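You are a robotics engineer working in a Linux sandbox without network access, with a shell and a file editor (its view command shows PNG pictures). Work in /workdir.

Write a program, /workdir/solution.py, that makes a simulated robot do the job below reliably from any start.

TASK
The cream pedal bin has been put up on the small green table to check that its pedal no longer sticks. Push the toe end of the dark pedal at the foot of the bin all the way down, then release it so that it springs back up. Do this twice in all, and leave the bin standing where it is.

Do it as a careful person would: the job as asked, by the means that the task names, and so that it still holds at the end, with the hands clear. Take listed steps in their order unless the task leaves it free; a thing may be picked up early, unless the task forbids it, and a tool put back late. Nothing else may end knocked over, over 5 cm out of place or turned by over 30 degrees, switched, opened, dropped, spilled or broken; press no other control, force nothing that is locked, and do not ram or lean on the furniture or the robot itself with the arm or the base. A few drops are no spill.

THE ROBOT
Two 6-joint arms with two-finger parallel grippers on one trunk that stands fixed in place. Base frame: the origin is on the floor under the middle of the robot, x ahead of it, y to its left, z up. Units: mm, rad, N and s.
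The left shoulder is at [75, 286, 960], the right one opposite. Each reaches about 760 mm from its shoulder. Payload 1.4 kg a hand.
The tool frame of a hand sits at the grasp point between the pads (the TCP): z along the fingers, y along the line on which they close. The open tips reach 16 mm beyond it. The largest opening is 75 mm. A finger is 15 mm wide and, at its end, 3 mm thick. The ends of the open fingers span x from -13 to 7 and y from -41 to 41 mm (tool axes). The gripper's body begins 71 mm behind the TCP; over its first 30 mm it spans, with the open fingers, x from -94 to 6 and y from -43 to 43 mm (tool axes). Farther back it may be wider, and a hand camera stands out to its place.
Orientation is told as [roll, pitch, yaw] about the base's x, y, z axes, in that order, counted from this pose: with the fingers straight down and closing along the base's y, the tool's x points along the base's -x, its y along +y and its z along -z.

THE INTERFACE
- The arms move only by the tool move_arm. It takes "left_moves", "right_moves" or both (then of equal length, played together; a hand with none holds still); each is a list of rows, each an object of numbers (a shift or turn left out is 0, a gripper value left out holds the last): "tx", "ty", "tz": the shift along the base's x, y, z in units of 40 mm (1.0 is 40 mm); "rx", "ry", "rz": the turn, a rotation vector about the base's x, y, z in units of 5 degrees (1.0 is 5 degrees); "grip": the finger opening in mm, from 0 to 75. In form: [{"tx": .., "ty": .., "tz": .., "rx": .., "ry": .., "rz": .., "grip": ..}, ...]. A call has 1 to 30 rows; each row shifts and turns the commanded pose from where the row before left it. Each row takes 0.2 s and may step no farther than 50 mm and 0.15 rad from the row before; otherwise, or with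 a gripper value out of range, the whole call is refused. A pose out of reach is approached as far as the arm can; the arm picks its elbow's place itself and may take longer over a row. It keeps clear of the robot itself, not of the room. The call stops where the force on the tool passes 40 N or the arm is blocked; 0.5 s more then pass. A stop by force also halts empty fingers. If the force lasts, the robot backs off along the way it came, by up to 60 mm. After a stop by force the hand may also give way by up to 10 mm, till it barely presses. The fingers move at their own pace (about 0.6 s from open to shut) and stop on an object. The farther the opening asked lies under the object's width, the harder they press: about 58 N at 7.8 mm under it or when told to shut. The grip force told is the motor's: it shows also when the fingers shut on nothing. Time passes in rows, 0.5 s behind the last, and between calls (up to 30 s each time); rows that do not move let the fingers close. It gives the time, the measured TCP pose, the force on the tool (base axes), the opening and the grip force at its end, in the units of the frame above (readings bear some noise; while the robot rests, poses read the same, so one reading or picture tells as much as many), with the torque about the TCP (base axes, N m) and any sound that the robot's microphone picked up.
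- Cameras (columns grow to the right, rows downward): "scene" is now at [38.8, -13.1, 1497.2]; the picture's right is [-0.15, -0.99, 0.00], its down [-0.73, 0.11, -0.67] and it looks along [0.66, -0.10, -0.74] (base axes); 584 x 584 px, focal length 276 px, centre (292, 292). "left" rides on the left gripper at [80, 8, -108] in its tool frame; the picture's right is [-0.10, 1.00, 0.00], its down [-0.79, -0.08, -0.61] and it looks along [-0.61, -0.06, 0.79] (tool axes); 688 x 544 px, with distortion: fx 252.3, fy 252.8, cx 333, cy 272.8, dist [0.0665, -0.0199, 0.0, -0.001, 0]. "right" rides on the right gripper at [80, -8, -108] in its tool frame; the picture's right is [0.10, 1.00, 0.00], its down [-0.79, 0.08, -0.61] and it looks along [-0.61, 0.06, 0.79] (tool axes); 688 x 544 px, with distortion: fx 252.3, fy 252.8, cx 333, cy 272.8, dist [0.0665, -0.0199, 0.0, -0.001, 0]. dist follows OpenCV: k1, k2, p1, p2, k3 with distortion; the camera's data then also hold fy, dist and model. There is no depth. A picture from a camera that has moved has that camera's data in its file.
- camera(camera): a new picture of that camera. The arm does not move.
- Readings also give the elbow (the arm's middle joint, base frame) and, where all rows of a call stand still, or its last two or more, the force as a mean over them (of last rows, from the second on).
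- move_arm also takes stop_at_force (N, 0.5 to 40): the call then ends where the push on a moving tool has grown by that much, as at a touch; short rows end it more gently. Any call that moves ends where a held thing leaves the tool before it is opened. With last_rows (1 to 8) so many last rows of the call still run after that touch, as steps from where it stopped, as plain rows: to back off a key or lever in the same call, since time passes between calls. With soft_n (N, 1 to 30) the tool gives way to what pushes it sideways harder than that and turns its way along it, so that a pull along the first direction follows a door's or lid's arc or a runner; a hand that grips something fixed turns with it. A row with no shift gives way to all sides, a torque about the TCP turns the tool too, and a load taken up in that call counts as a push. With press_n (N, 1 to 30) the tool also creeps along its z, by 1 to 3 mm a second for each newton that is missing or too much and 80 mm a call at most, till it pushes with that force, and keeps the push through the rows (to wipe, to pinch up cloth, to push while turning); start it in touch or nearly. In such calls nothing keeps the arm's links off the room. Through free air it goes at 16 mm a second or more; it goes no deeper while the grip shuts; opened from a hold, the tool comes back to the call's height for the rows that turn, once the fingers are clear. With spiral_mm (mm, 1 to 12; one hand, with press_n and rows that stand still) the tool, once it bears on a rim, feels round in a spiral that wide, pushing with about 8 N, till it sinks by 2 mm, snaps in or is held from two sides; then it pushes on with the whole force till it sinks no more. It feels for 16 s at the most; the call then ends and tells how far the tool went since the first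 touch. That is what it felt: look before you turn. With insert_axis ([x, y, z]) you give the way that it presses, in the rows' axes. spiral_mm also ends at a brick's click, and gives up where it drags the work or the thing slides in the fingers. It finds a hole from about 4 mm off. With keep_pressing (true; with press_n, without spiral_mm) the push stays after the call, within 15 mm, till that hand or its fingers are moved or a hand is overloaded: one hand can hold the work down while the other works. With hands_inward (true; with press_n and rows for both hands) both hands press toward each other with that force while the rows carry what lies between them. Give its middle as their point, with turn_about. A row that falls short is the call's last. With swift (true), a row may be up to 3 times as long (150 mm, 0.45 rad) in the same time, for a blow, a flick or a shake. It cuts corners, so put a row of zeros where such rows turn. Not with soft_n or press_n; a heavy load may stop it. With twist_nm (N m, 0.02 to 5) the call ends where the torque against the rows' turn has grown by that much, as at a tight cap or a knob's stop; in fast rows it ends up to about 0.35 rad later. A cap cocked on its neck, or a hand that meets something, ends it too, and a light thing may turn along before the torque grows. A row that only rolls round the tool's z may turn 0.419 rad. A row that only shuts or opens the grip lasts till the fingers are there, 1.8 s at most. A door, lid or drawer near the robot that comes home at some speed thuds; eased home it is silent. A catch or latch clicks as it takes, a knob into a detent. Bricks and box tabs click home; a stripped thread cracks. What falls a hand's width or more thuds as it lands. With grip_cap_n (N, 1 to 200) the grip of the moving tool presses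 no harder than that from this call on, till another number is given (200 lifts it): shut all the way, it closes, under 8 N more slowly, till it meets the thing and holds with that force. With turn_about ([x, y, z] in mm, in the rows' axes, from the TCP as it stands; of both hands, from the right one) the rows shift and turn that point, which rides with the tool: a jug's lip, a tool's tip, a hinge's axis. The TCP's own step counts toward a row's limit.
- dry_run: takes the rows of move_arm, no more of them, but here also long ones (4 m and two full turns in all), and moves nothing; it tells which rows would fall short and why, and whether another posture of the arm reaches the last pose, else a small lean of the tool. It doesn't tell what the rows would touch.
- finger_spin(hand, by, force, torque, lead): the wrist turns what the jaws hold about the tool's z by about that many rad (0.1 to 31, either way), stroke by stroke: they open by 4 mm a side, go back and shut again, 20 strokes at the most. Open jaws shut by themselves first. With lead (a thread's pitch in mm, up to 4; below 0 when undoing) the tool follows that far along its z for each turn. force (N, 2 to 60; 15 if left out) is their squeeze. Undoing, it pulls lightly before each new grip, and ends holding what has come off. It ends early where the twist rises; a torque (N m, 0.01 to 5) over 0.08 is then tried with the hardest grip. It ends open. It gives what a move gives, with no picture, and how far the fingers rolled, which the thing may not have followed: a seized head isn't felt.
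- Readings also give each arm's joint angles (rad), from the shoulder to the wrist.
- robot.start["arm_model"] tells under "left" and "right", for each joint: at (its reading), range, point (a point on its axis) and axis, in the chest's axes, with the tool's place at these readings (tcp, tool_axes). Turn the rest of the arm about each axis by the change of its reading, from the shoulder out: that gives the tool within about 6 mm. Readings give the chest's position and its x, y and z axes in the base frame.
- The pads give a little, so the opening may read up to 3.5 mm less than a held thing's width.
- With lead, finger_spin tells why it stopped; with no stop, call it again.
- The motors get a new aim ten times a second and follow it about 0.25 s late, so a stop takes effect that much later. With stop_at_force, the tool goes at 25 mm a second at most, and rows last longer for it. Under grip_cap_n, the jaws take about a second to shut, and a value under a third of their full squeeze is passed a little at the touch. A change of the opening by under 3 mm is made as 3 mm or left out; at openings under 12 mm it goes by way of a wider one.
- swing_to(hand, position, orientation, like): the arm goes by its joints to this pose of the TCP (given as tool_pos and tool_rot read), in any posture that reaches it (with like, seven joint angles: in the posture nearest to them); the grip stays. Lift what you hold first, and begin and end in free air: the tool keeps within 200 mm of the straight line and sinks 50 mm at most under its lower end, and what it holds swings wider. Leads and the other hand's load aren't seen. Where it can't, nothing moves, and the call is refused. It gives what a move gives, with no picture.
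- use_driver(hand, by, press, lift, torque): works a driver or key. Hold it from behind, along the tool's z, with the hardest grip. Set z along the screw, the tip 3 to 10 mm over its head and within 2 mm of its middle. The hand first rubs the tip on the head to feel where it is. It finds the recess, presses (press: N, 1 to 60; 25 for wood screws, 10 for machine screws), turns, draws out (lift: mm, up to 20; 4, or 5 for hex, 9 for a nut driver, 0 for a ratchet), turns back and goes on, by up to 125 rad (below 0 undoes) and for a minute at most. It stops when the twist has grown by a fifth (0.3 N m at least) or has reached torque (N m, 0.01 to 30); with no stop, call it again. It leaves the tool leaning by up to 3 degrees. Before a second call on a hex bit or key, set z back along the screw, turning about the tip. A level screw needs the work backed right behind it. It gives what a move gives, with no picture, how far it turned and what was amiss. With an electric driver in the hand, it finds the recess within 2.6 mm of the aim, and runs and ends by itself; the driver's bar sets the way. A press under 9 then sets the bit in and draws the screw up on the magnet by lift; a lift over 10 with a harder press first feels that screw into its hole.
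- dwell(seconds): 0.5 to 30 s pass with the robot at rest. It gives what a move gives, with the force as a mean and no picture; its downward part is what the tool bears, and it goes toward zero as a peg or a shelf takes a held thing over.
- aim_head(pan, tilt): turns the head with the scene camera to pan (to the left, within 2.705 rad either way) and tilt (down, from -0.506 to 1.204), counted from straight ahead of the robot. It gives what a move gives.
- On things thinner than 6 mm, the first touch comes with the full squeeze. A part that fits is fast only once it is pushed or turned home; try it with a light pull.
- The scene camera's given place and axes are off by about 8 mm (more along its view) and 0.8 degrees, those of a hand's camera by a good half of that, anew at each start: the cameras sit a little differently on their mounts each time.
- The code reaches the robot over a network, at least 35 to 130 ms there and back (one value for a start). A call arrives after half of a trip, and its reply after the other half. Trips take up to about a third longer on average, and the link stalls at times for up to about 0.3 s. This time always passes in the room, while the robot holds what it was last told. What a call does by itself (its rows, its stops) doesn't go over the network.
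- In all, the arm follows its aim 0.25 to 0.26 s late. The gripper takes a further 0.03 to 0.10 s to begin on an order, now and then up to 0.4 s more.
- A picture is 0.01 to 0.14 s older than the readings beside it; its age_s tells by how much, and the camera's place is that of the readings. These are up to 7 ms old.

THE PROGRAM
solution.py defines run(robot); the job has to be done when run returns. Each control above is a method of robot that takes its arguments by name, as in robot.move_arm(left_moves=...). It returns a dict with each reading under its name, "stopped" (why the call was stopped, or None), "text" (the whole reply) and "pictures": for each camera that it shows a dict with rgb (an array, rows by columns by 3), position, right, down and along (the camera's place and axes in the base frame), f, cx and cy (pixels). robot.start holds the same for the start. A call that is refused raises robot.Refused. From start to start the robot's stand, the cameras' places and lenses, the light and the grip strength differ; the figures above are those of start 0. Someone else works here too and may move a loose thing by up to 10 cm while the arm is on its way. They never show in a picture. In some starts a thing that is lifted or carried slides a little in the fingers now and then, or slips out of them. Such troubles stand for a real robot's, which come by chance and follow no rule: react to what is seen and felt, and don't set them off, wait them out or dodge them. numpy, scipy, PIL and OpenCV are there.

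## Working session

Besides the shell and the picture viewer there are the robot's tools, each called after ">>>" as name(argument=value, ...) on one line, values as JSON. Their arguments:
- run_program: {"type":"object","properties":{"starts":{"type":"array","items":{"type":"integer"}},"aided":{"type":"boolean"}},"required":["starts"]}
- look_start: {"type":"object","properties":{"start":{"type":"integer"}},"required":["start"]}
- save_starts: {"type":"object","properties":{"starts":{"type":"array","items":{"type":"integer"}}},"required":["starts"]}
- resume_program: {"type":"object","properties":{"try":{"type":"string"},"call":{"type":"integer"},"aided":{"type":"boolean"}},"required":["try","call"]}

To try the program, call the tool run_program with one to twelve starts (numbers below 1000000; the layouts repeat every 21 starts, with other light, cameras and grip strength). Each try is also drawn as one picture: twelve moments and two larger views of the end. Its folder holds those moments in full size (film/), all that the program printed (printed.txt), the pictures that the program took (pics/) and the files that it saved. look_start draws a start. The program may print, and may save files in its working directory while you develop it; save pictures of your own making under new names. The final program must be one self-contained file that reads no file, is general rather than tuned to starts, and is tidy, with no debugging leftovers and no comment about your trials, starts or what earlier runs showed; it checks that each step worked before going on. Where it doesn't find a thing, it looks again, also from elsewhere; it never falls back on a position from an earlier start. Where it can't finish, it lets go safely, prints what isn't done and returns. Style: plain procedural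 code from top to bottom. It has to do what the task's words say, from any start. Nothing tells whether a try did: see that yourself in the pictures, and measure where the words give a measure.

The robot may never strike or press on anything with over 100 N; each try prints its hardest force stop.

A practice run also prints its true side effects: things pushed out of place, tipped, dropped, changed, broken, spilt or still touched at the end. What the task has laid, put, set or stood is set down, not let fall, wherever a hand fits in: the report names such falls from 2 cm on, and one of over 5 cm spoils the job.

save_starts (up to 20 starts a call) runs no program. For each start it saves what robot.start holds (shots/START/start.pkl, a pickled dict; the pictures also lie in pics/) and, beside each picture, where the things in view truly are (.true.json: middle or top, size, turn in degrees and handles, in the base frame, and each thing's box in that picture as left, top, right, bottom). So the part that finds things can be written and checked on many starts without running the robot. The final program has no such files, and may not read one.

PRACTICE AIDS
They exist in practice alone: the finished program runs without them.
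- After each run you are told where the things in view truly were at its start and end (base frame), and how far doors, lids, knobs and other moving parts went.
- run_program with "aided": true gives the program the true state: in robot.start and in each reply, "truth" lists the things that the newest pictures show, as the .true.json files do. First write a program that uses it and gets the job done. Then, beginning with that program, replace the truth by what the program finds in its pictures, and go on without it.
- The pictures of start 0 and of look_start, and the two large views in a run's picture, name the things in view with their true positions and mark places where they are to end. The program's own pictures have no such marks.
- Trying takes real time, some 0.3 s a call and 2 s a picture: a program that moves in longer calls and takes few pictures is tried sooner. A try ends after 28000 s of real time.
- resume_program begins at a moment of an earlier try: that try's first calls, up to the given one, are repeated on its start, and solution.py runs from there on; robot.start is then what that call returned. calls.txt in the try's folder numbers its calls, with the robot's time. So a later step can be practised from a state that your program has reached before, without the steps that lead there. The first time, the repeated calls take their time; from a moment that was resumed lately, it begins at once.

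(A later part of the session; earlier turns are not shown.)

>>> run_program(starts=[0,1,2,4,5,6,7,8,10,13,18,19], aided=true)

```text
start 0: the program ran to its end; ended at 31 s after 21 calls; force stops 0; side effects: none; picture: runs/012_start0/film.png
truly, at the start (base frame, mm): pedal middle [620.0, -50.0, 839.0], turned to -0.0 degrees (shut 0.0, open 6.0)
truly, at the end (base frame, mm): pedal middle [620.0, -50.0, 839.0], turned to -0.0 degrees (shut 0.0, open 6.0)
truly, parts that move: pedal turns from 0 (shut) to 6 (open) degrees: -0 at the start, -0 to -0 on the way, -0 at the end; pedal bin lid turns from 0 (shut) to 94 (open) degrees: -0 at the start, -0 to -0 on the way, -0 at the end

start 1: the program ran to its end; ended at 31 s after 21 calls; force stops 0; side effects: none; picture: runs/012_start1/film.png
truly, at the start (base frame, mm): pedal middle [570.0, 0.0, 839.0], turned to -0.0 degrees (shut 0.0, open 6.0)
truly, at the end (base frame, mm): pedal middle [570.0, 0.0, 839.0], turned to -0.0 degrees (shut 0.0, open 6.0)
truly, parts that move: pedal turns from 0 (shut) to 6 (open) degrees: -0 at the start, -0 to -0 on the way, -0 at the end; pedal bin lid turns from 0 (shut) to 94 (open) degrees: -0 at the start, -0 to -0 on the way, -0 at the end

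start 2: the program ran to its end; ended at 31 s after 21 calls; force stops 0; side effects: none; picture: runs/012_start2/film.png
truly, at the start (base frame, mm): pedal middle [620.0, 0.0, 839.0], turned to -0.0 degrees (shut 0.0, open 6.0)
truly, at the end (base frame, mm): pedal middle [620.0, 0.0, 839.0], turned to -0.0 degrees (shut 0.0, open 6.0)
truly, parts that move: pedal turns from 0 (shut) to 6 (open) degrees: -0 at the start, -0 to -0 on the way, -0 at the end; pedal bin lid turns from 0 (shut) to 94 (open) degrees: -0 at the start, -0 to -0 on the way, -0 at the end

start 4: the program ran to its end; ended at 30 s after 21 calls; force stops 0; side effects: none; picture: runs/012_start4/film.png
truly, at the start (base frame, mm): pedal middle [570.0, 0.0, 839.0], turned to -0.0 degrees (shut 0.0, open 6.0)
truly, at the end (base frame, mm): pedal middle [570.0, 0.0, 839.0], turned to -0.0 degrees (shut 0.0, open 6.0)
truly, parts that move: pedal turns from 0 (shut) to 6 (open) degrees: -0 at the start, -0 to -0 on the way, -0 at the end; pedal bin lid turns from 0 (shut) to 94 (open) degrees: -0 at the start, -0 to -0 on the way, -0 at the end

start 5: the program ran to its end; ended at 31 s after 21 calls; force stops 0; side effects: none; picture: runs/012_start5/film.png
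truly, at the start (base frame, mm): pedal middle [620.0, 0.0, 839.0], turned to -0.0 degrees (shut 0.0, open 6.0)
truly, at the end (base frame, mm): pedal middle [620.0, 0.0, 839.0], turned to -0.0 degrees (shut 0.0, open 6.0)
truly, parts that move: pedal turns from 0 (shut) to 6 (open) degrees: -0 at the start, -0 to -0 on the way, -0 at the end; pedal bin lid turns from 0 (shut) to 94 (open) degrees: -0 at the start, -0 to -0 on the way, -0 at the end

start 6: the program ran to its end; ended at 31 s after 21 calls; force stops 0; side effects: none; picture: runs/012_start6/film.png
truly, at the start (base frame, mm): pedal middle [620.0, -50.0, 839.0], turned to -0.0 degrees (shut 0.0, open 6.0)
truly, at the end (base frame, mm): pedal middle [620.0, -50.0, 839.0], turned to -0.0 degrees (shut 0.0, open 6.0)
truly, parts that move: pedal turns from 0 (shut) to 6 (open) degrees: -0 at the start, -0 to -0 on the way, -0 at the end; pedal bin lid turns from 0 (shut) to 94 (open) degrees: -0 at the start, -0 to -0 on the way, -0 at the end

start 7: the program ran to its end; ended at 30 s after 21 calls; force stops 0; side effects: none; picture: runs/012_start7/film.png
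truly, at the start (base frame, mm): pedal middle [570.0, 0.0, 839.0], turned to -0.0 degrees (shut 0.0, open 6.0)
truly, at the end (base frame, mm): pedal middle [570.0, 0.0, 839.0], turned to -0.0 degrees (shut 0.0, open 6.0)
truly, parts that move: pedal turns from 0 (shut) to 6 (open) degrees: -0 at the start, -0 to -0 on the way, -0 at the end; pedal bin lid turns from 0 (shut) to 94 (open) degrees: -0 at the start, -0 to -0 on the way, -0 at the end

start 8: the program ran to its end; ended at 32 s after 21 calls; force stops 0; side effects: none; picture: runs/012_start8/film.png
truly, at the start (base frame, mm): pedal middle [620.0, 0.0, 839.0], turned to -0.0 degrees (shut 0.0, open 6.0)
truly, at the end (base frame, mm): pedal middle [620.0, 0.0, 839.0], turned to -0.0 degrees (shut 0.0, open 6.0)
truly, parts that move: pedal turns from 0 (shut) to 6 (open) degrees: -0 at the start, -0 to -0 on the way, -0 at the end; pedal bin lid turns from 0 (shut) to 94 (open) degrees: -0 at the start, -0 to -0 on the way, -0 at the end

start 10: the program ran to its end; ended at 32 s after 21 calls; force stops 0; side effects: none; picture: runs/012_start10/film.png
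truly, at the start (base frame, mm): pedal middle [570.0, 0.0, 839.0], turned to -0.0 degrees (shut 0.0, open 6.0)
truly, at the end (base frame, mm): pedal middle [570.0, 0.0, 839.0], turned to -0.0 degrees (shut 0.0, open 6.0)
truly, parts that move: pedal turns from 0 (shut) to 6 (open) degrees: -0 at the start, -0 to -0 on the way, -0 at the end; pedal bin lid turns from 0 (shut) to 94 (open) degrees: -0 at the start, -0 to -0 on the way, -0 at the end

start 13: the program ran to its end; ended at 31 s after 21 calls; force stops 0; side effects: none; picture: runs/012_start13/film.png
truly, at the start (base frame, mm): pedal middle [620.0, 0.0, 839.0], turned to -0.0 degrees (shut 0.0, open 6.0)
truly, at the end (base frame, mm): pedal middle [620.0, 0.0, 839.0], turned to -0.0 degrees (shut 0.0, open 6.0)
truly, parts that move: pedal turns from 0 (shut) to 6 (open) degrees: -0 at the start, -0 to -0 on the way, -0 at the end; pedal bin lid turns from 0 (shut) to 94 (open) degrees: -0 at the start, -0 to -0 on the way, -0 at the end

start 18: the program ran to its end; ended at 31 s after 21 calls; force stops 0; side effects: none; picture: runs/012_start18/film.png
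truly, at the start (base frame, mm): pedal middle [620.0, 0.0, 839.0], turned to -0.0 degrees (shut 0.0, open 6.0)
truly, at the end (base frame, mm): pedal middle [620.0, 0.0, 839.0], turned to -0.0 degrees (shut 0.0, open 6.0)
truly, parts that move: pedal turns from 0 (shut) to 6 (open) degrees: -0 at the start, -0 to -0 on the way, -0 at the end; pedal bin lid turns from 0 (shut) to 94 (open) degrees: -0 at the start, -0 to -0 on the way, -0 at the end

start 19: the program ran to its end; ended at 31 s after 21 calls; force stops 0; side effects: none; picture: runs/012_start19/film.png
truly, at the start (base frame, mm): pedal middle [620.0, 0.0, 839.0], turned to -0.0 degrees (shut 0.0, open 6.0)
truly, at the end (base frame, mm): pedal middle [620.0, 0.0, 839.0], turned to -0.0 degrees (shut 0.0, open 6.0)
truly, parts that move: pedal turns from 0 (shut) to 6 (open) degrees: -0 at the start, -0 to -0 on the way, -0 at the end; pedal bin lid turns from 0 (shut) to 94 (open) degrees: -0 at the start, -0 to -0 on the way, -0 at the end
```

```bash
cd /workdir; python - <<'E'
import pickle,glob,numpy as np,cv2
ims=[]
for f in sorted(glob.glob('runs/012_*/data.pkl')):
    D=pickle.load(open(f,'rb'))
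    row=[]
    for d in D:
        if d['tag'] in('far','near'):
            row.append(cv2.resize(d['pic']['rgb'],(258,204),interpolation=cv2.INTER_AREA))
    cv2.putText(row[0],f[9:-9],(5,20),0,.6,(255,0,0),2)
    ims.append(np.hstack(row))
cv2.imwrite('m.png',np.hstack([np.vstack(ims[:6]),np.vstack(ims[6:])])[...,::-1])
D=pickle.load(open('runs/012_start0/data.pkl','rb'))
a=cv2.resize(D[0]['pic']['rgb'][180:370,200:410],None,fx=4.5,fy=4.5,interpolation=cv2.INTER_CUBIC)
b=[d for d in D if d['tag']=='near' and d['cam']=='right'][0]['pic']['rgb'][20:305,240:525]
b=cv2.resize((255*(b/255.)**0.6).astype(np.uint8),(a.shape[0],a.shape[0]),interpolation=cv2.INTER_CUBIC)
cv2.imwrite('z.png',np.hstack([a,b])[...,::-1])
E
```

```text
(no output)
```

View /workdir/m.png

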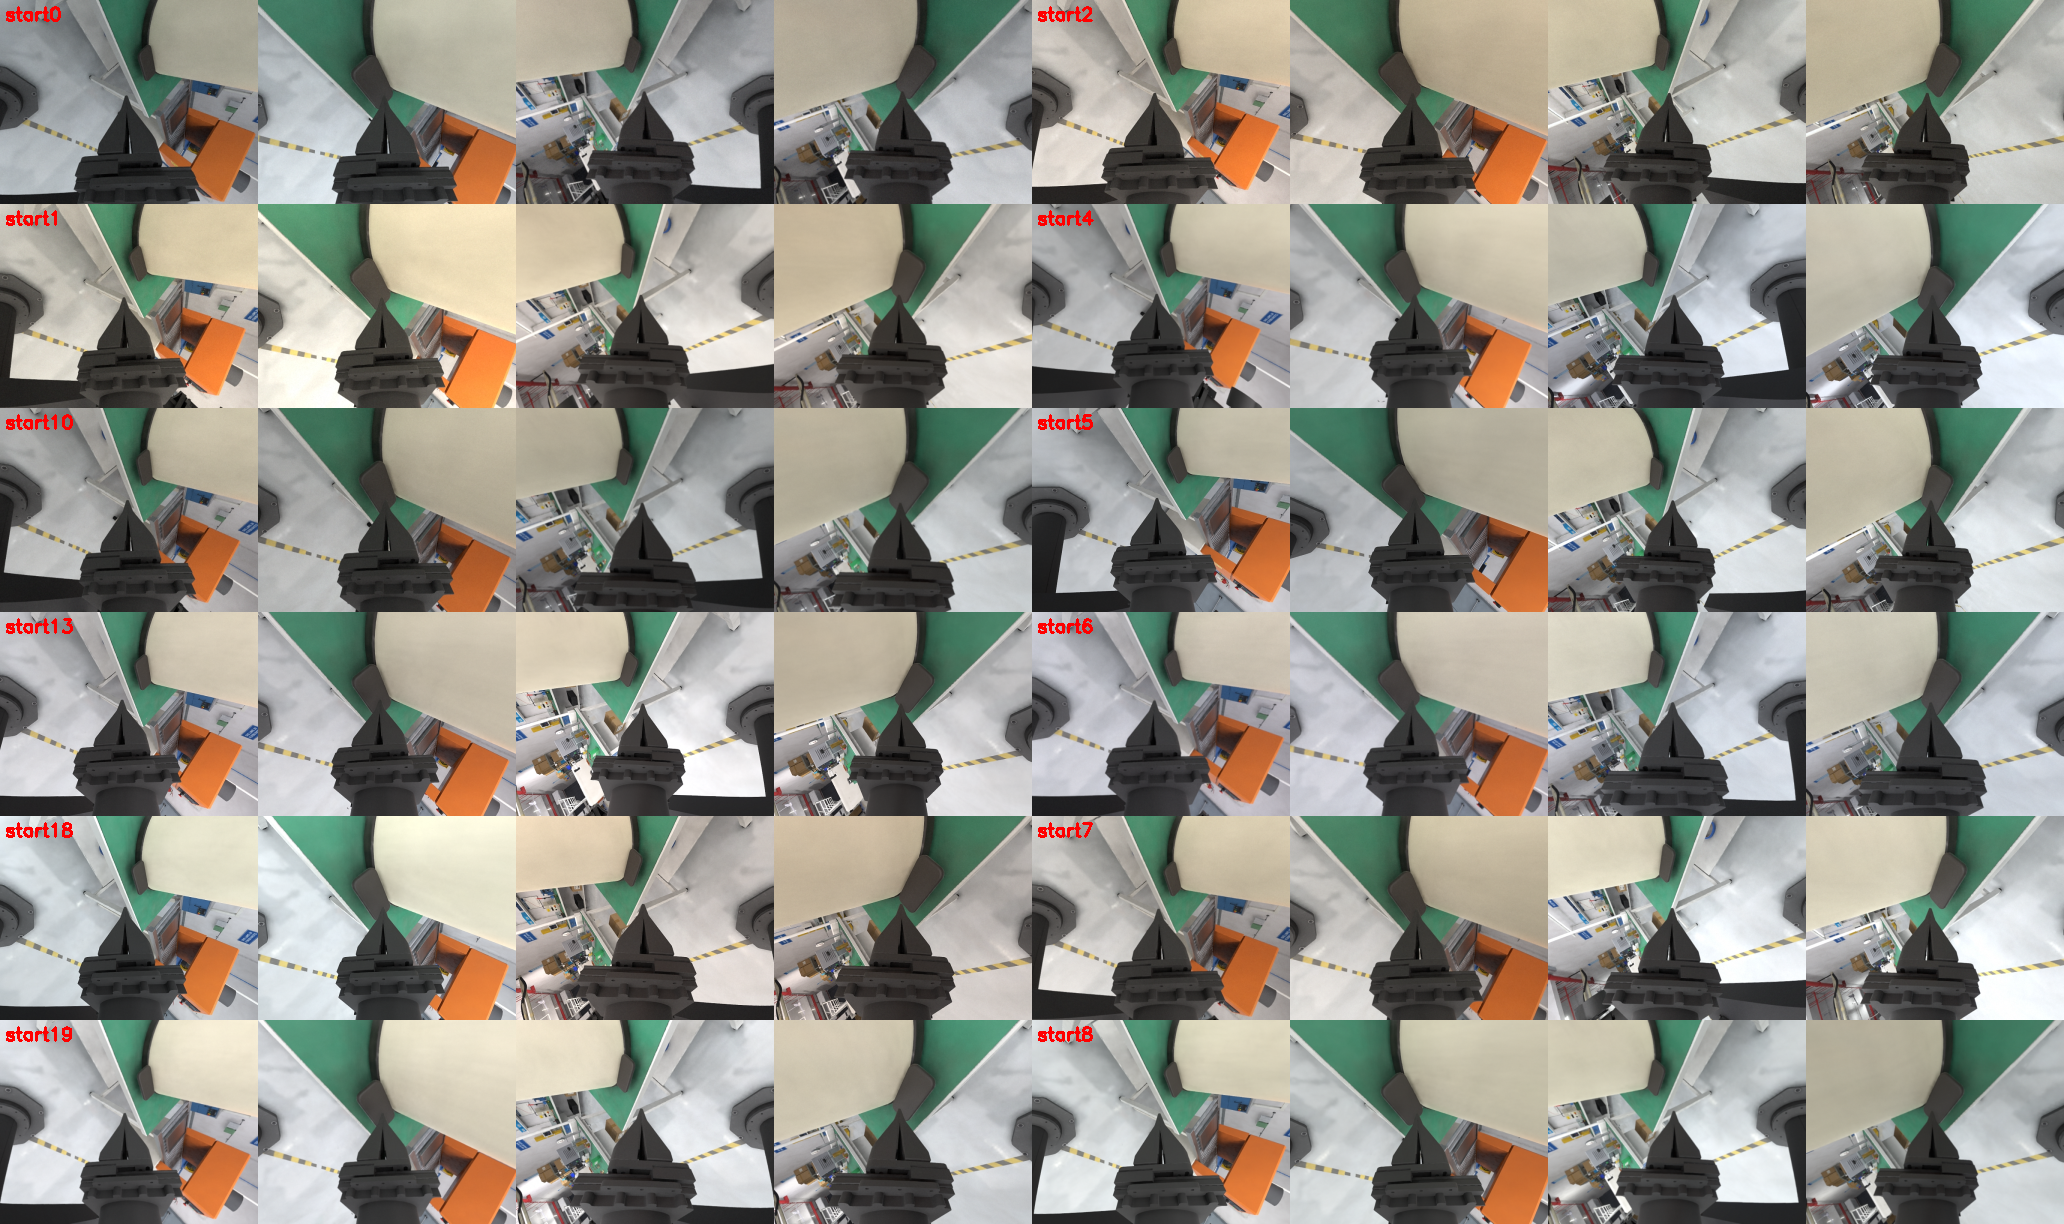

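View /workdir/z.png

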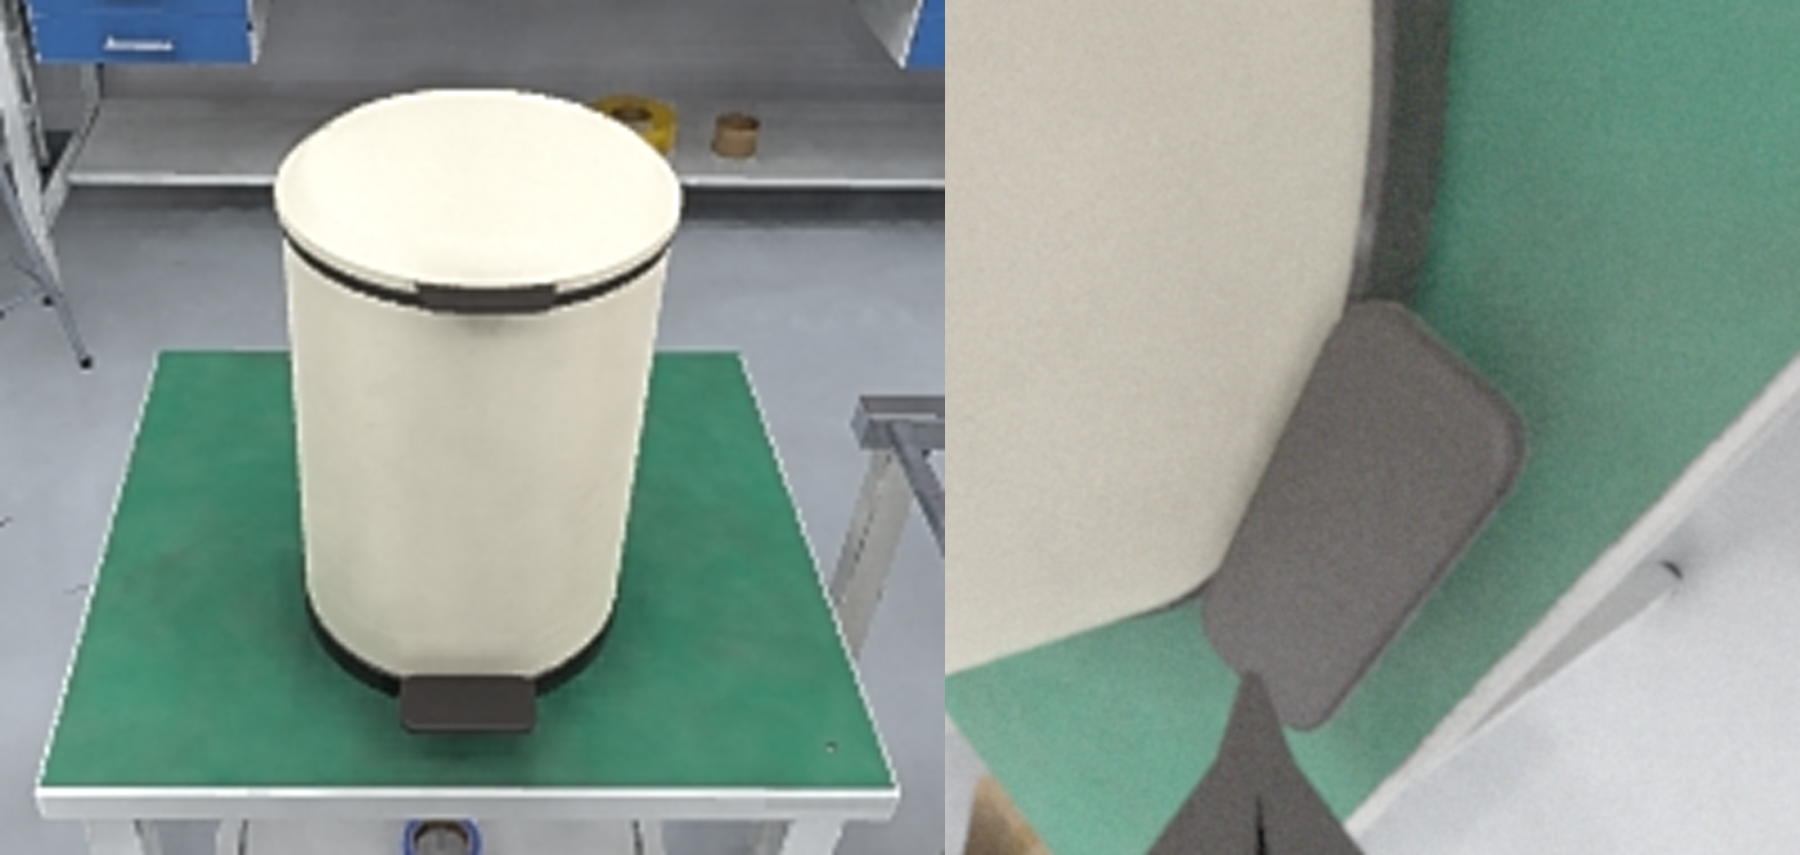

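```bash
cd /workdir; cat > vis.py <<'E'
import cv2
import numpy as np
from scipy.ndimage import map_coordinates
from scipy.optimize import least_squares
from scipy.spatial.transform import Rotation

# The bin's shape in its own frame (mm): origin on the table under its middle,
# z up, the pedal towards -x.
WALL_R, FOOT_R, FOOT_H, RIM_H, LID_H = 122.0, 125.0, 22.0, 335.0, 360.0
PEDAL_X, PEDAL_Z = -150.0, 39.0
PEDAL_HALF = np.array([25.0, 45.0, 5.0])
PEDAL_CORNER = 10.0


def unit(v):
    return v / np.linalg.norm(v, axis=-1, keepdims=True)


def turn(vector):
    return Rotation.from_rotvec(vector).as_matrix()


def ring(radius, height, angles):
    return np.stack([radius * np.cos(angles), radius * np.sin(angles), height + 0 * angles], -1)


def project(pic, points):
    """Pixels of base-frame points; what is behind the camera lands outside the picture."""
    local = (points - pic["position"]) @ np.array([pic["right"], pic["down"], pic["along"]]).T
    depth = np.maximum(local[..., 2], 1e-3)
    x, y = np.clip(local[..., 0] / depth, -1.7, 1.7), np.clip(local[..., 1] / depth, -1.7, 1.7)
    k1, k2, p1, p2, k3 = pic.get("dist", [0.0] * 5)
    r2 = x * x + y * y
    capped = np.minimum(r2, 3.0)
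    gain = 1 + capped * (k1 + capped * (k2 + capped * k3))
    u = x * gain + 2 * p1 * x * y + p2 * (r2 + 2 * x * x)
    v = y * gain + p1 * (r2 + 2 * y * y) + 2 * p2 * x * y
    return np.stack([pic["cx"] + pic["f"] * u, pic["cy"] + pic.get("fy", pic["f"]) * v], -1)


def sample(image, pixels):
    """Values of a colour map at pixels, NaN outside the picture."""
    return map_coordinates(image, [pixels[..., 1], pixels[..., 0]], order=1, cval=np.nan)


def colour_maps(pic):
    """How far each pixel is table green, dark or light, each from 0 to 1."""
    rgb = cv2.GaussianBlur(np.asarray(pic["rgb"], np.float32), (0, 0), 0.7)
    level = np.percentile(rgb.mean(2), 75)
    cast = np.median(rgb[rgb.mean(2) >= 0.8 * level], axis=0)
    r, g, b = np.moveaxis(rgb / cast, 2, 0)
    green = np.clip((g - r) / (g + r + 0.05) / 0.16 - 0.35, 0, 1) * (g > 0.9 * b)
    light = np.clip(((r + g + b) / 3 - 0.42) / 0.3, 0, 1)
    return {"green": green, "light": light * (1 - green), "dark": (1 - light) * (1 - green)}


def behind_pedal(eye, points):
    """Which bin-frame points the pedal hides from this eye."""
    share = (PEDAL_Z - eye[2]) / (points[:, 2] - eye[2])
    crossing = eye[:2] + share[:, None] * (points[:, :2] - eye[:2]) - [PEDAL_X, 0]
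    return (share > 0) & (share < 1) & np.all(np.abs(crossing) < PEDAL_HALF[:2] + 8, axis=1)


def patches(eye):
    """Groups of bin-frame points with the colour they show to this eye."""
    facing = np.arctan2(eye[1], eye[0])
    span = np.arccos(WALL_R / np.hypot(*eye[:2]))
    around = facing + span * np.linspace(-1, 1, 11)
    pedal = np.array([[PEDAL_X + x, y, PEDAL_Z + PEDAL_HALF[2]] for x in (-15, 0, 15) for y in (-32, 0, 32)])
    apron = np.array([[PEDAL_X - 50, y, 0.0] for y in (-50, -25, 0, 25, 50)])
    groups = [("light", ring(WALL_R, 65, around[1:-1])), ("light", ring(WALL_R, 130, around[1:-1])),
              ("dark", ring(FOOT_R, FOOT_H / 2, around[1:-1])), ("green", ring(FOOT_R + 25, 0, around)),
              ("green", ring(FOOT_R + 55, 0, around))]
    if eye[2] > LID_H:
        groups += [("light", ring(WALL_R, RIM_H - 25, around[1:-1])), ("dark", ring(WALL_R, RIM_H + 7, around[1:-1]))]
    return [("dark", pedal)] * 2 + [(colour, points[~behind_pedal(eye, points)]) for colour, points in groups]


def outlines(eye):
    """Edges seen from this eye: (part, colour, its step across the edge, points, directions)."""
    facing = np.arctan2(eye[1], eye[0])
    span = np.arccos(FOOT_R / np.hypot(*eye[:2]))
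    around = facing + 0.9 * span * np.linspace(-1, 1, 40)
    along = ring(1, 0, around + np.pi / 2)
    edges = [("foot", "dark", -1, ring(FOOT_R, 0, around), along),
             ("foot", "dark", 1, ring(WALL_R, FOOT_H, around), along)]
    if eye[2] > LID_H:
        edges.append(("rim", "dark", -1, ring(WALL_R, RIM_H, around), along))
    heights = np.linspace(FOOT_H + 10, 0.5 * RIM_H, 15)
    for side in (-1, 1):
        angle = facing + side * np.arccos(WALL_R / np.hypot(*eye[:2])) + 0 * heights
        edges.append(("wall", "green", 1, ring(WALL_R, heights, angle), np.tile([0.0, 0.0, side], (15, 1))))
    edges = [(*kind, points[~behind_pedal(eye, points)], way[~behind_pedal(eye, points)])
             for *kind, points, way in edges]

    spokes = ring(1, 0, np.linspace(0, 2 * np.pi, 60, endpoint=False))[:, :2] * PEDAL_HALF[:2]
    box = spokes / np.max(np.abs(spokes) / PEDAL_HALF[:2], axis=1, keepdims=True)
    core = np.clip(box, PEDAL_CORNER - PEDAL_HALF[:2], PEDAL_HALF[:2] - PEDAL_CORNER)
    out = unit(box - core)
    spine = np.c_[core + (PEDAL_CORNER - PEDAL_HALF[2]) * out + [PEDAL_X, 0], np.full(60, PEDAL_Z)]
    way = np.c_[-out[:, 1], out[:, 0], np.zeros(60)]
    return edges + [("pedal", "dark", -1, spine + PEDAL_HALF[2] * unit(np.cross(way, eye - spine)), way)]


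def search_bin(pic, maps, centre, yaws, reach, step):
    """The grid pose round centre whose colours agree best with the picture."""
    axes = [np.arange(-r, r + 1, step) for r in reach]
    places = centre + np.stack(np.meshgrid(*axes), -1).reshape(-1, 3)
    best = (-1.0, None, None)
    for yaw in yaws:
        axes = turn([0, 0, yaw])
        score = np.zeros(len(places))
        for colour, points in patches((pic["position"] - centre) @ axes):
            seen = sample(maps[colour], project(pic, places[:, None] + points @ axes.T))
            score += np.nan_to_num(seen, nan=0.6).mean(1)
        if score.max() > best[0]:
            best = (score.max(), places[score.argmax()], axes)
    return best[1:]


def match_edges(pic, maps, place, axes, window):
    """Look across each expected edge for its colour step; gives points, normals, found pixels and parts."""
    offsets = np.arange(-window - 1, window + 1.1, 0.5)
    found = []
    for part, colour, sign, points, way in outlines((pic["position"] - place) @ axes):
        pixels = project(pic, place + points @ axes.T)
        tangent = unit(project(pic, place + (points + way) @ axes.T) - pixels + 1e-9)
        normal = tangent[:, ::-1] * [-1, 1]
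        profile = sample(maps[colour], pixels[:, None] + offsets[:, None] * normal[:, None])
        rise = np.nan_to_num(sign * (profile[:, 4:] - profile[:, :-4])).clip(0)
        peak = (rise * np.exp(-0.5 * (offsets[2:-2] / window) ** 2)).argmax(1)
        weight = rise ** 2 * (np.abs(offsets[2:-2] - offsets[2:-2][peak, None]) <= 1.5)
        shift = weight @ offsets[2:-2] / (weight.sum(1) + 1e-9)
        clear = rise[np.arange(len(peak)), peak] > 0.2
        found.append((points[clear], normal[clear], (pixels + shift[:, None] * normal)[clear], np.full(clear.sum(), part)))
    return [np.concatenate(column) for column in zip(*found)]


def fit_bin(pic, maps, place, axes, lean, windows):
    """Settle the pose on the picture's edges; lean is how far the camera's axes may be off (rad)."""
    for window in windows:
        points, normals, pixels, parts = match_edges(pic, maps, place, axes, window)
        if len(points) < 30:
            return None

        def misfit(change):
            moved = turn(change[3:]) @ axes
            gaps = np.sum((project(pic, place + change[:3] + points @ moved.T) - pixels) * normals, axis=1)
            return np.r_[gaps, moved[:2, 2] / lean]

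        fit = least_squares(misfit, np.zeros(6), loss="cauchy", f_scale=max(0.7, window / 5), x_scale=[100] * 3 + [1] * 3)
        place, axes = place + fit.x[:3], turn(fit.x[3:]) @ axes
    close = np.abs(fit.fun[:-2]) < 1.5
    return place, axes, {p:int(np.sum(close & (parts == p))) for p in ('pedal','foot','rim','wall')}, fit.fun[:-2][close].std()
E
cat > tv.py <<'E'
import pickle,glob,time,sys
from vis import *
np.set_printoptions(precision=1,suppress=True,linewidth=200)
def draw(pic,place,axes,S=2):
    im=cv2.resize(pic['rgb'],None,fx=S,fy=S)
    for part,c,s,p,w in outlines((pic['position']-place)@axes):
        for u in project(pic,place+p@axes.T):
            cv2.circle(im,tuple(((u+.5)*S-.5).round().astype(int).tolist()),1,(255,0,0),-1)
    return im
if __name__=='__main__':
  out=[]
  for f in sorted(glob.glob('runs/012_*/data.pkl')):
    for d in pickle.load(open(f,'rb')):
        if d['tag']=='scene_near':continue
        pic=d['pic'];t=time.time();maps=colour_maps(pic);true=d['ped']+[153,0,-44]
        if d['cam']=='scene':
            p,a=search_bin(pic,maps,np.array([750,0,800.]),np.radians([-30,0,30]),(300,400,150),15)
            r=fit_bin(pic,maps,p,a,0.01,(6,6,4,3,2))
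        else:
            p,a=search_bin(pic,maps,true*1.,[0.],(48,48,48),6)
            r=fit_bin(pic,maps,p,a,0.07,(20,16,12,8,5,3))
        P,A,n,sd=r
        print(f[9:-9],d['cam'],d['tag'],'coarse',p-true,'fine',P+A@[-153,0,44]-d['ped'],np.degrees(Rotation.from_matrix(A).as_rotvec()),list(n.values()),round(sd,2),round(time.time()-t,1))
        out.append((d,P,A))
  pickle.dump(out,open('fits.pkl','wb'))
E
python tv.py | head -50
```

```text
start0 scene scene coarse [10. 10.  0.] fine [-15.4  14.2  25.4] [ 0.2 -3.  -0.2] [55, 52, 33, 30] 0.56 1.2
start0 left far coarse [ 18. -30.   0.] fine [-11.8  -4.   26.5] [-4.  -4.9  0.9] [50, 27, 0, 6] 0.58 0.1
start0 left mid coarse [ 12. -24.   0.] fine [-9.1 -0.2 24. ] [-5.5 -4.5  0.4] [52, 11, 0, 5] 0.56 0.1
start0 left near coarse [ 12. -30. -24.] fine [-8.7  0.4 23.1] [-2.5 -3.8  0.6] [41, 19, 0, 3] 0.64 0.1
start0 right far coarse [ 18.  12. -42.] fine [ -7.9 -10.5 -11.8] [ 2.  -2.2 -0.8] [48, 24, 0, 6] 0.53 0.1
start0 right mid coarse [ 18.  12. -48.] fine [ -4.8 -11.2  -8.7] [ 3.8 -1.3 -0.5] [53, 12, 0, 9] 0.62 0.1
start0 right near coarse [ 12.   6. -36.] fine [ -2.5 -10.6  -7.5] [ 3.  -0.6 -0.4] [47, 9, 0, 8] 0.59 0.1
start1 scene scene coarse [ 30.   5. -45.] fine [-23.6   2.5  19.9] [-0.  -1.6 -0.3] [57, 51, 38, 30] 0.53 1.1
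start1 left far coarse [ 18. -18. -24.] fine [-10.9   0.9   8.8] [-4.  -3.1  2. ] [50, 27, 0, 5] 0.59 0.1
start1 left mid coarse [ 6. -6. -6.] fine [-7.4  1.2  7.7] [-5.5 -2.7  1.7] [54, 12, 0, 5] 0.65 0.1
start1 left near coarse [ 18. -24. -48.] fine [-6.1  2.4  9.5] [-2.9 -1.2  1.5] [43, 20, 0, 5] 0.73 0.1
start1 right far coarse [ 42.  48. -48.] fine [-0.2 -0.6 -1.9] [-2.6 -4.5  4.3] [46, 26, 0, 6] 0.55 0.1
start1 right mid coarse [ 36.  36. -48.] fine [ 5.7 -5.5  1.4] [-1.3 -3.6  4.6] [50, 11, 0, 7] 0.6 0.1
start1 right near coarse [ 30.  42. -42.] fine [ 7.8 -4.5  1.1] [-2.  -3.1  4.6] [48, 9, 0, 6] 0.65 0.1
start10 scene scene coarse [0. 5. 0.] fine [-23.8   3.2  23.8] [ 0.  -2.5  0.3] [57, 52, 31, 30] 0.52 1.2
start10 left far coarse [ 36. -48. -18.] fine [-3.  -6.4 23.2] [-1.1 -6.5 -0.8] [49, 25, 0, 6] 0.56 0.1
start10 left mid coarse [ 36. -48. -30.] fine [ 0.6 -2.4 18.9] [-2.5 -5.9 -1.3] [56, 10, 0, 5] 0.62 0.1
start10 left near coarse [ 30. -48. -36.] fine [-0.3  0.1 20.1] [ 0.4 -4.5 -1.4] [38, 18, 0, 5] 0.68 0.1
start10 right far coarse [ 42.  42. -30.] fine [-8.6 -2.4 19. ] [ 2.2 -5.8  0.1] [48, 25, 0, 6] 0.54 0.1
start10 right mid coarse [ 30.  36. -42.] fine [-6.4 -4.3 17.4] [ 3.  -4.8  0.2] [52, 11, 0, 7] 0.6 0.1
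start10 right near coarse [ 18.  36. -36.] fine [-6.8 -4.3 17.6] [ 0.8 -3.3  0.6] [45, 18, 0, 4] 0.61 0.1
start13 scene scene coarse [25.  5.  0.] fine [-10.9   7.6  33.7] [ 0.1 -3.4 -0.4] [53, 51, 38, 30] 0.59 1.2
start13 left far coarse [ 48. -48. -36.] fine [-5.1 -4.  18.3] [-1.4 -6.1 -0.5] [47, 27, 0, 5] 0.51 0.1
start13 left mid coarse [ 36. -48. -48.] fine [-0.7 -0.3 13.9] [-3.3 -5.5 -1.2] [53, 11, 0, 5] 0.6 0.1
start13 left near coarse [ 24. -42. -42.] fine [-0.9  0.5 11.5] [-1.5 -5.1 -1.3] [43, 16, 0, 4] 0.78 0.1
start13 right far coarse [ 30.  24. -48.] fine [-5.1  0.9 -5.9] [ 4.1 -3.  -2.3] [49, 26, 0, 5] 0.56 0.1
start13 right mid coarse [ 18.  18. -36.] fine [-1.   0.7 -6.6] [ 6.9 -2.5 -1.9] [52, 13, 0, 9] 0.53 0.1
start13 right near coarse [ 18.  18. -42.] fine [-0.3 -0.2 -4. ] [ 3.4 -0.9 -1.6] [46, 19, 0, 5] 0.65 0.1
start18 scene scene coarse [ 40.   5. -45.] fine [-8.9  5.8  8.9] [-0.5 -2.  -0.3] [55, 50, 35, 30] 0.6 1.2
start18 left far coarse [ 30. -48. -36.] fine [ -8.6 -10.2   9.4] [-2.9 -3.7 -1.9] [47, 29, 0, 6] 0.54 0.1
start18 left mid coarse [ 24. -36. -30.] fine [-3.2 -0.5 11.3] [-2.8 -3.  -2.3] [46, 21, 0, 4] 0.62 0.1
start18 left near coarse [ 24. -36. -42.] fine [1.3 0.4 5.9] [-4.  -2.9 -2.5] [46, 11, 0, 6] 0.63 0.1
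start18 right far coarse [ 24.   0. -48.] fine [ -7.1 -18.7  -8.9] [ 2.  -1.3 -1.7] [46, 21, 0, 6] 0.55 0.1
start18 right mid coarse [ 18.   0. -42.] fine [ -3.2 -18.9  -5.7] [ 4.8 -0.8 -1.2] [50, 9, 0, 8] 0.53 0.1
start18 right near coarse [ 18.   6. -48.] fine [ -0.4 -17.9  -4.6] [ 4.8  0.2 -0.9] [50, 8, 0, 8] 0.53 0.1
start19 scene scene coarse [ 25. -10. -15.] fine [-3.  -1.9 12.7] [ 0.4 -2.7 -1. ] [54, 49, 33, 30] 0.57 1.1
start19 left far coarse [ 30. -48.  -6.] fine [ -5.7 -13.6  30.4] [-3.8 -8.   0.6] [50, 27, 0, 6] 0.54 0.1
start19 left mid coarse [ 24. -42. -12.] fine [-4.6 -9.4 25.1] [-3.2 -6.7 -0. ] [54, 22, 0, 4] 0.64 0.1
start19 left near coarse [ 18. -48. -24.] fine [-4.7 -8.8 21.9] [-2.2 -5.3 -0.6] [42, 22, 0, 4] 0.58 0.1
start19 right far coarse [ 48.  36. -48.] fine [ -4.6 -10.4  11.5] [ 2.1 -4.1 -1.3] [46, 20, 0, 5] 0.57 0.1
start19 right mid coarse [ 24.  18. -30.] fine [ -1.7 -11.9  10. ] [ 5.1 -3.5 -0.5] [51, 9, 0, 8] 0.59 0.1
start19 right near coarse [ 24.  24. -42.] fine [ -0.8 -11.2   9. ] [ 3.5 -2.7 -0.4] [47, 8, 0, 7] 0.58 0.1
start2 scene scene coarse [ 10. -10. -15.] fine [-17.4  -4.1  13.1] [-0.2 -3.2 -0.4] [54, 52, 30, 30] 0.44 1.1
start2 left far coarse [ 36. -30. -36.] fine [-9.   7.1 16. ] [-2.7 -5.3  2.6] [51, 22, 0, 5] 0.61 0.1
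start2 left mid coarse [ 12. -12. -12.] fine [-7.6  6.  12.5] [-4.3 -4.5  2.4] [55, 10, 0, 7] 0.62 0.1
start2 left near coarse [ 12. -24. -36.] fine [-8.   5.  13.1] [-1.3 -2.5  1.8] [42, 18, 0, 5] 0.67 0.1
start2 right far coarse [ 36.  24. -48.] fine [  0.5 -11.4  -8.6] [-3.5 -2.7  0.9] [47, 21, 0, 6] 0.59 0.1
start2 right mid coarse [ 30.  18. -48.] fine [  4.9 -11.5  -4.4] [-1.6 -1.7  1.2] [49, 10, 0, 6] 0.56 0.1
start2 right near coarse [ 24.  36. -48.] fine [ 7.2 -7.3 -3.2] [-1.5 -1.2  1.2] [49, 9, 0, 6] 0.52 0.1
start4 scene scene coarse [ 30.   5. -15.] fine [-3.1  4.2 22.3] [-0.1 -3.3  0.1] [57, 52, 30, 30] 0.46 1.1Exception ignored on flushing sys.stdout:
BrokenPipeError: [Errno 32] Broken pipe
```

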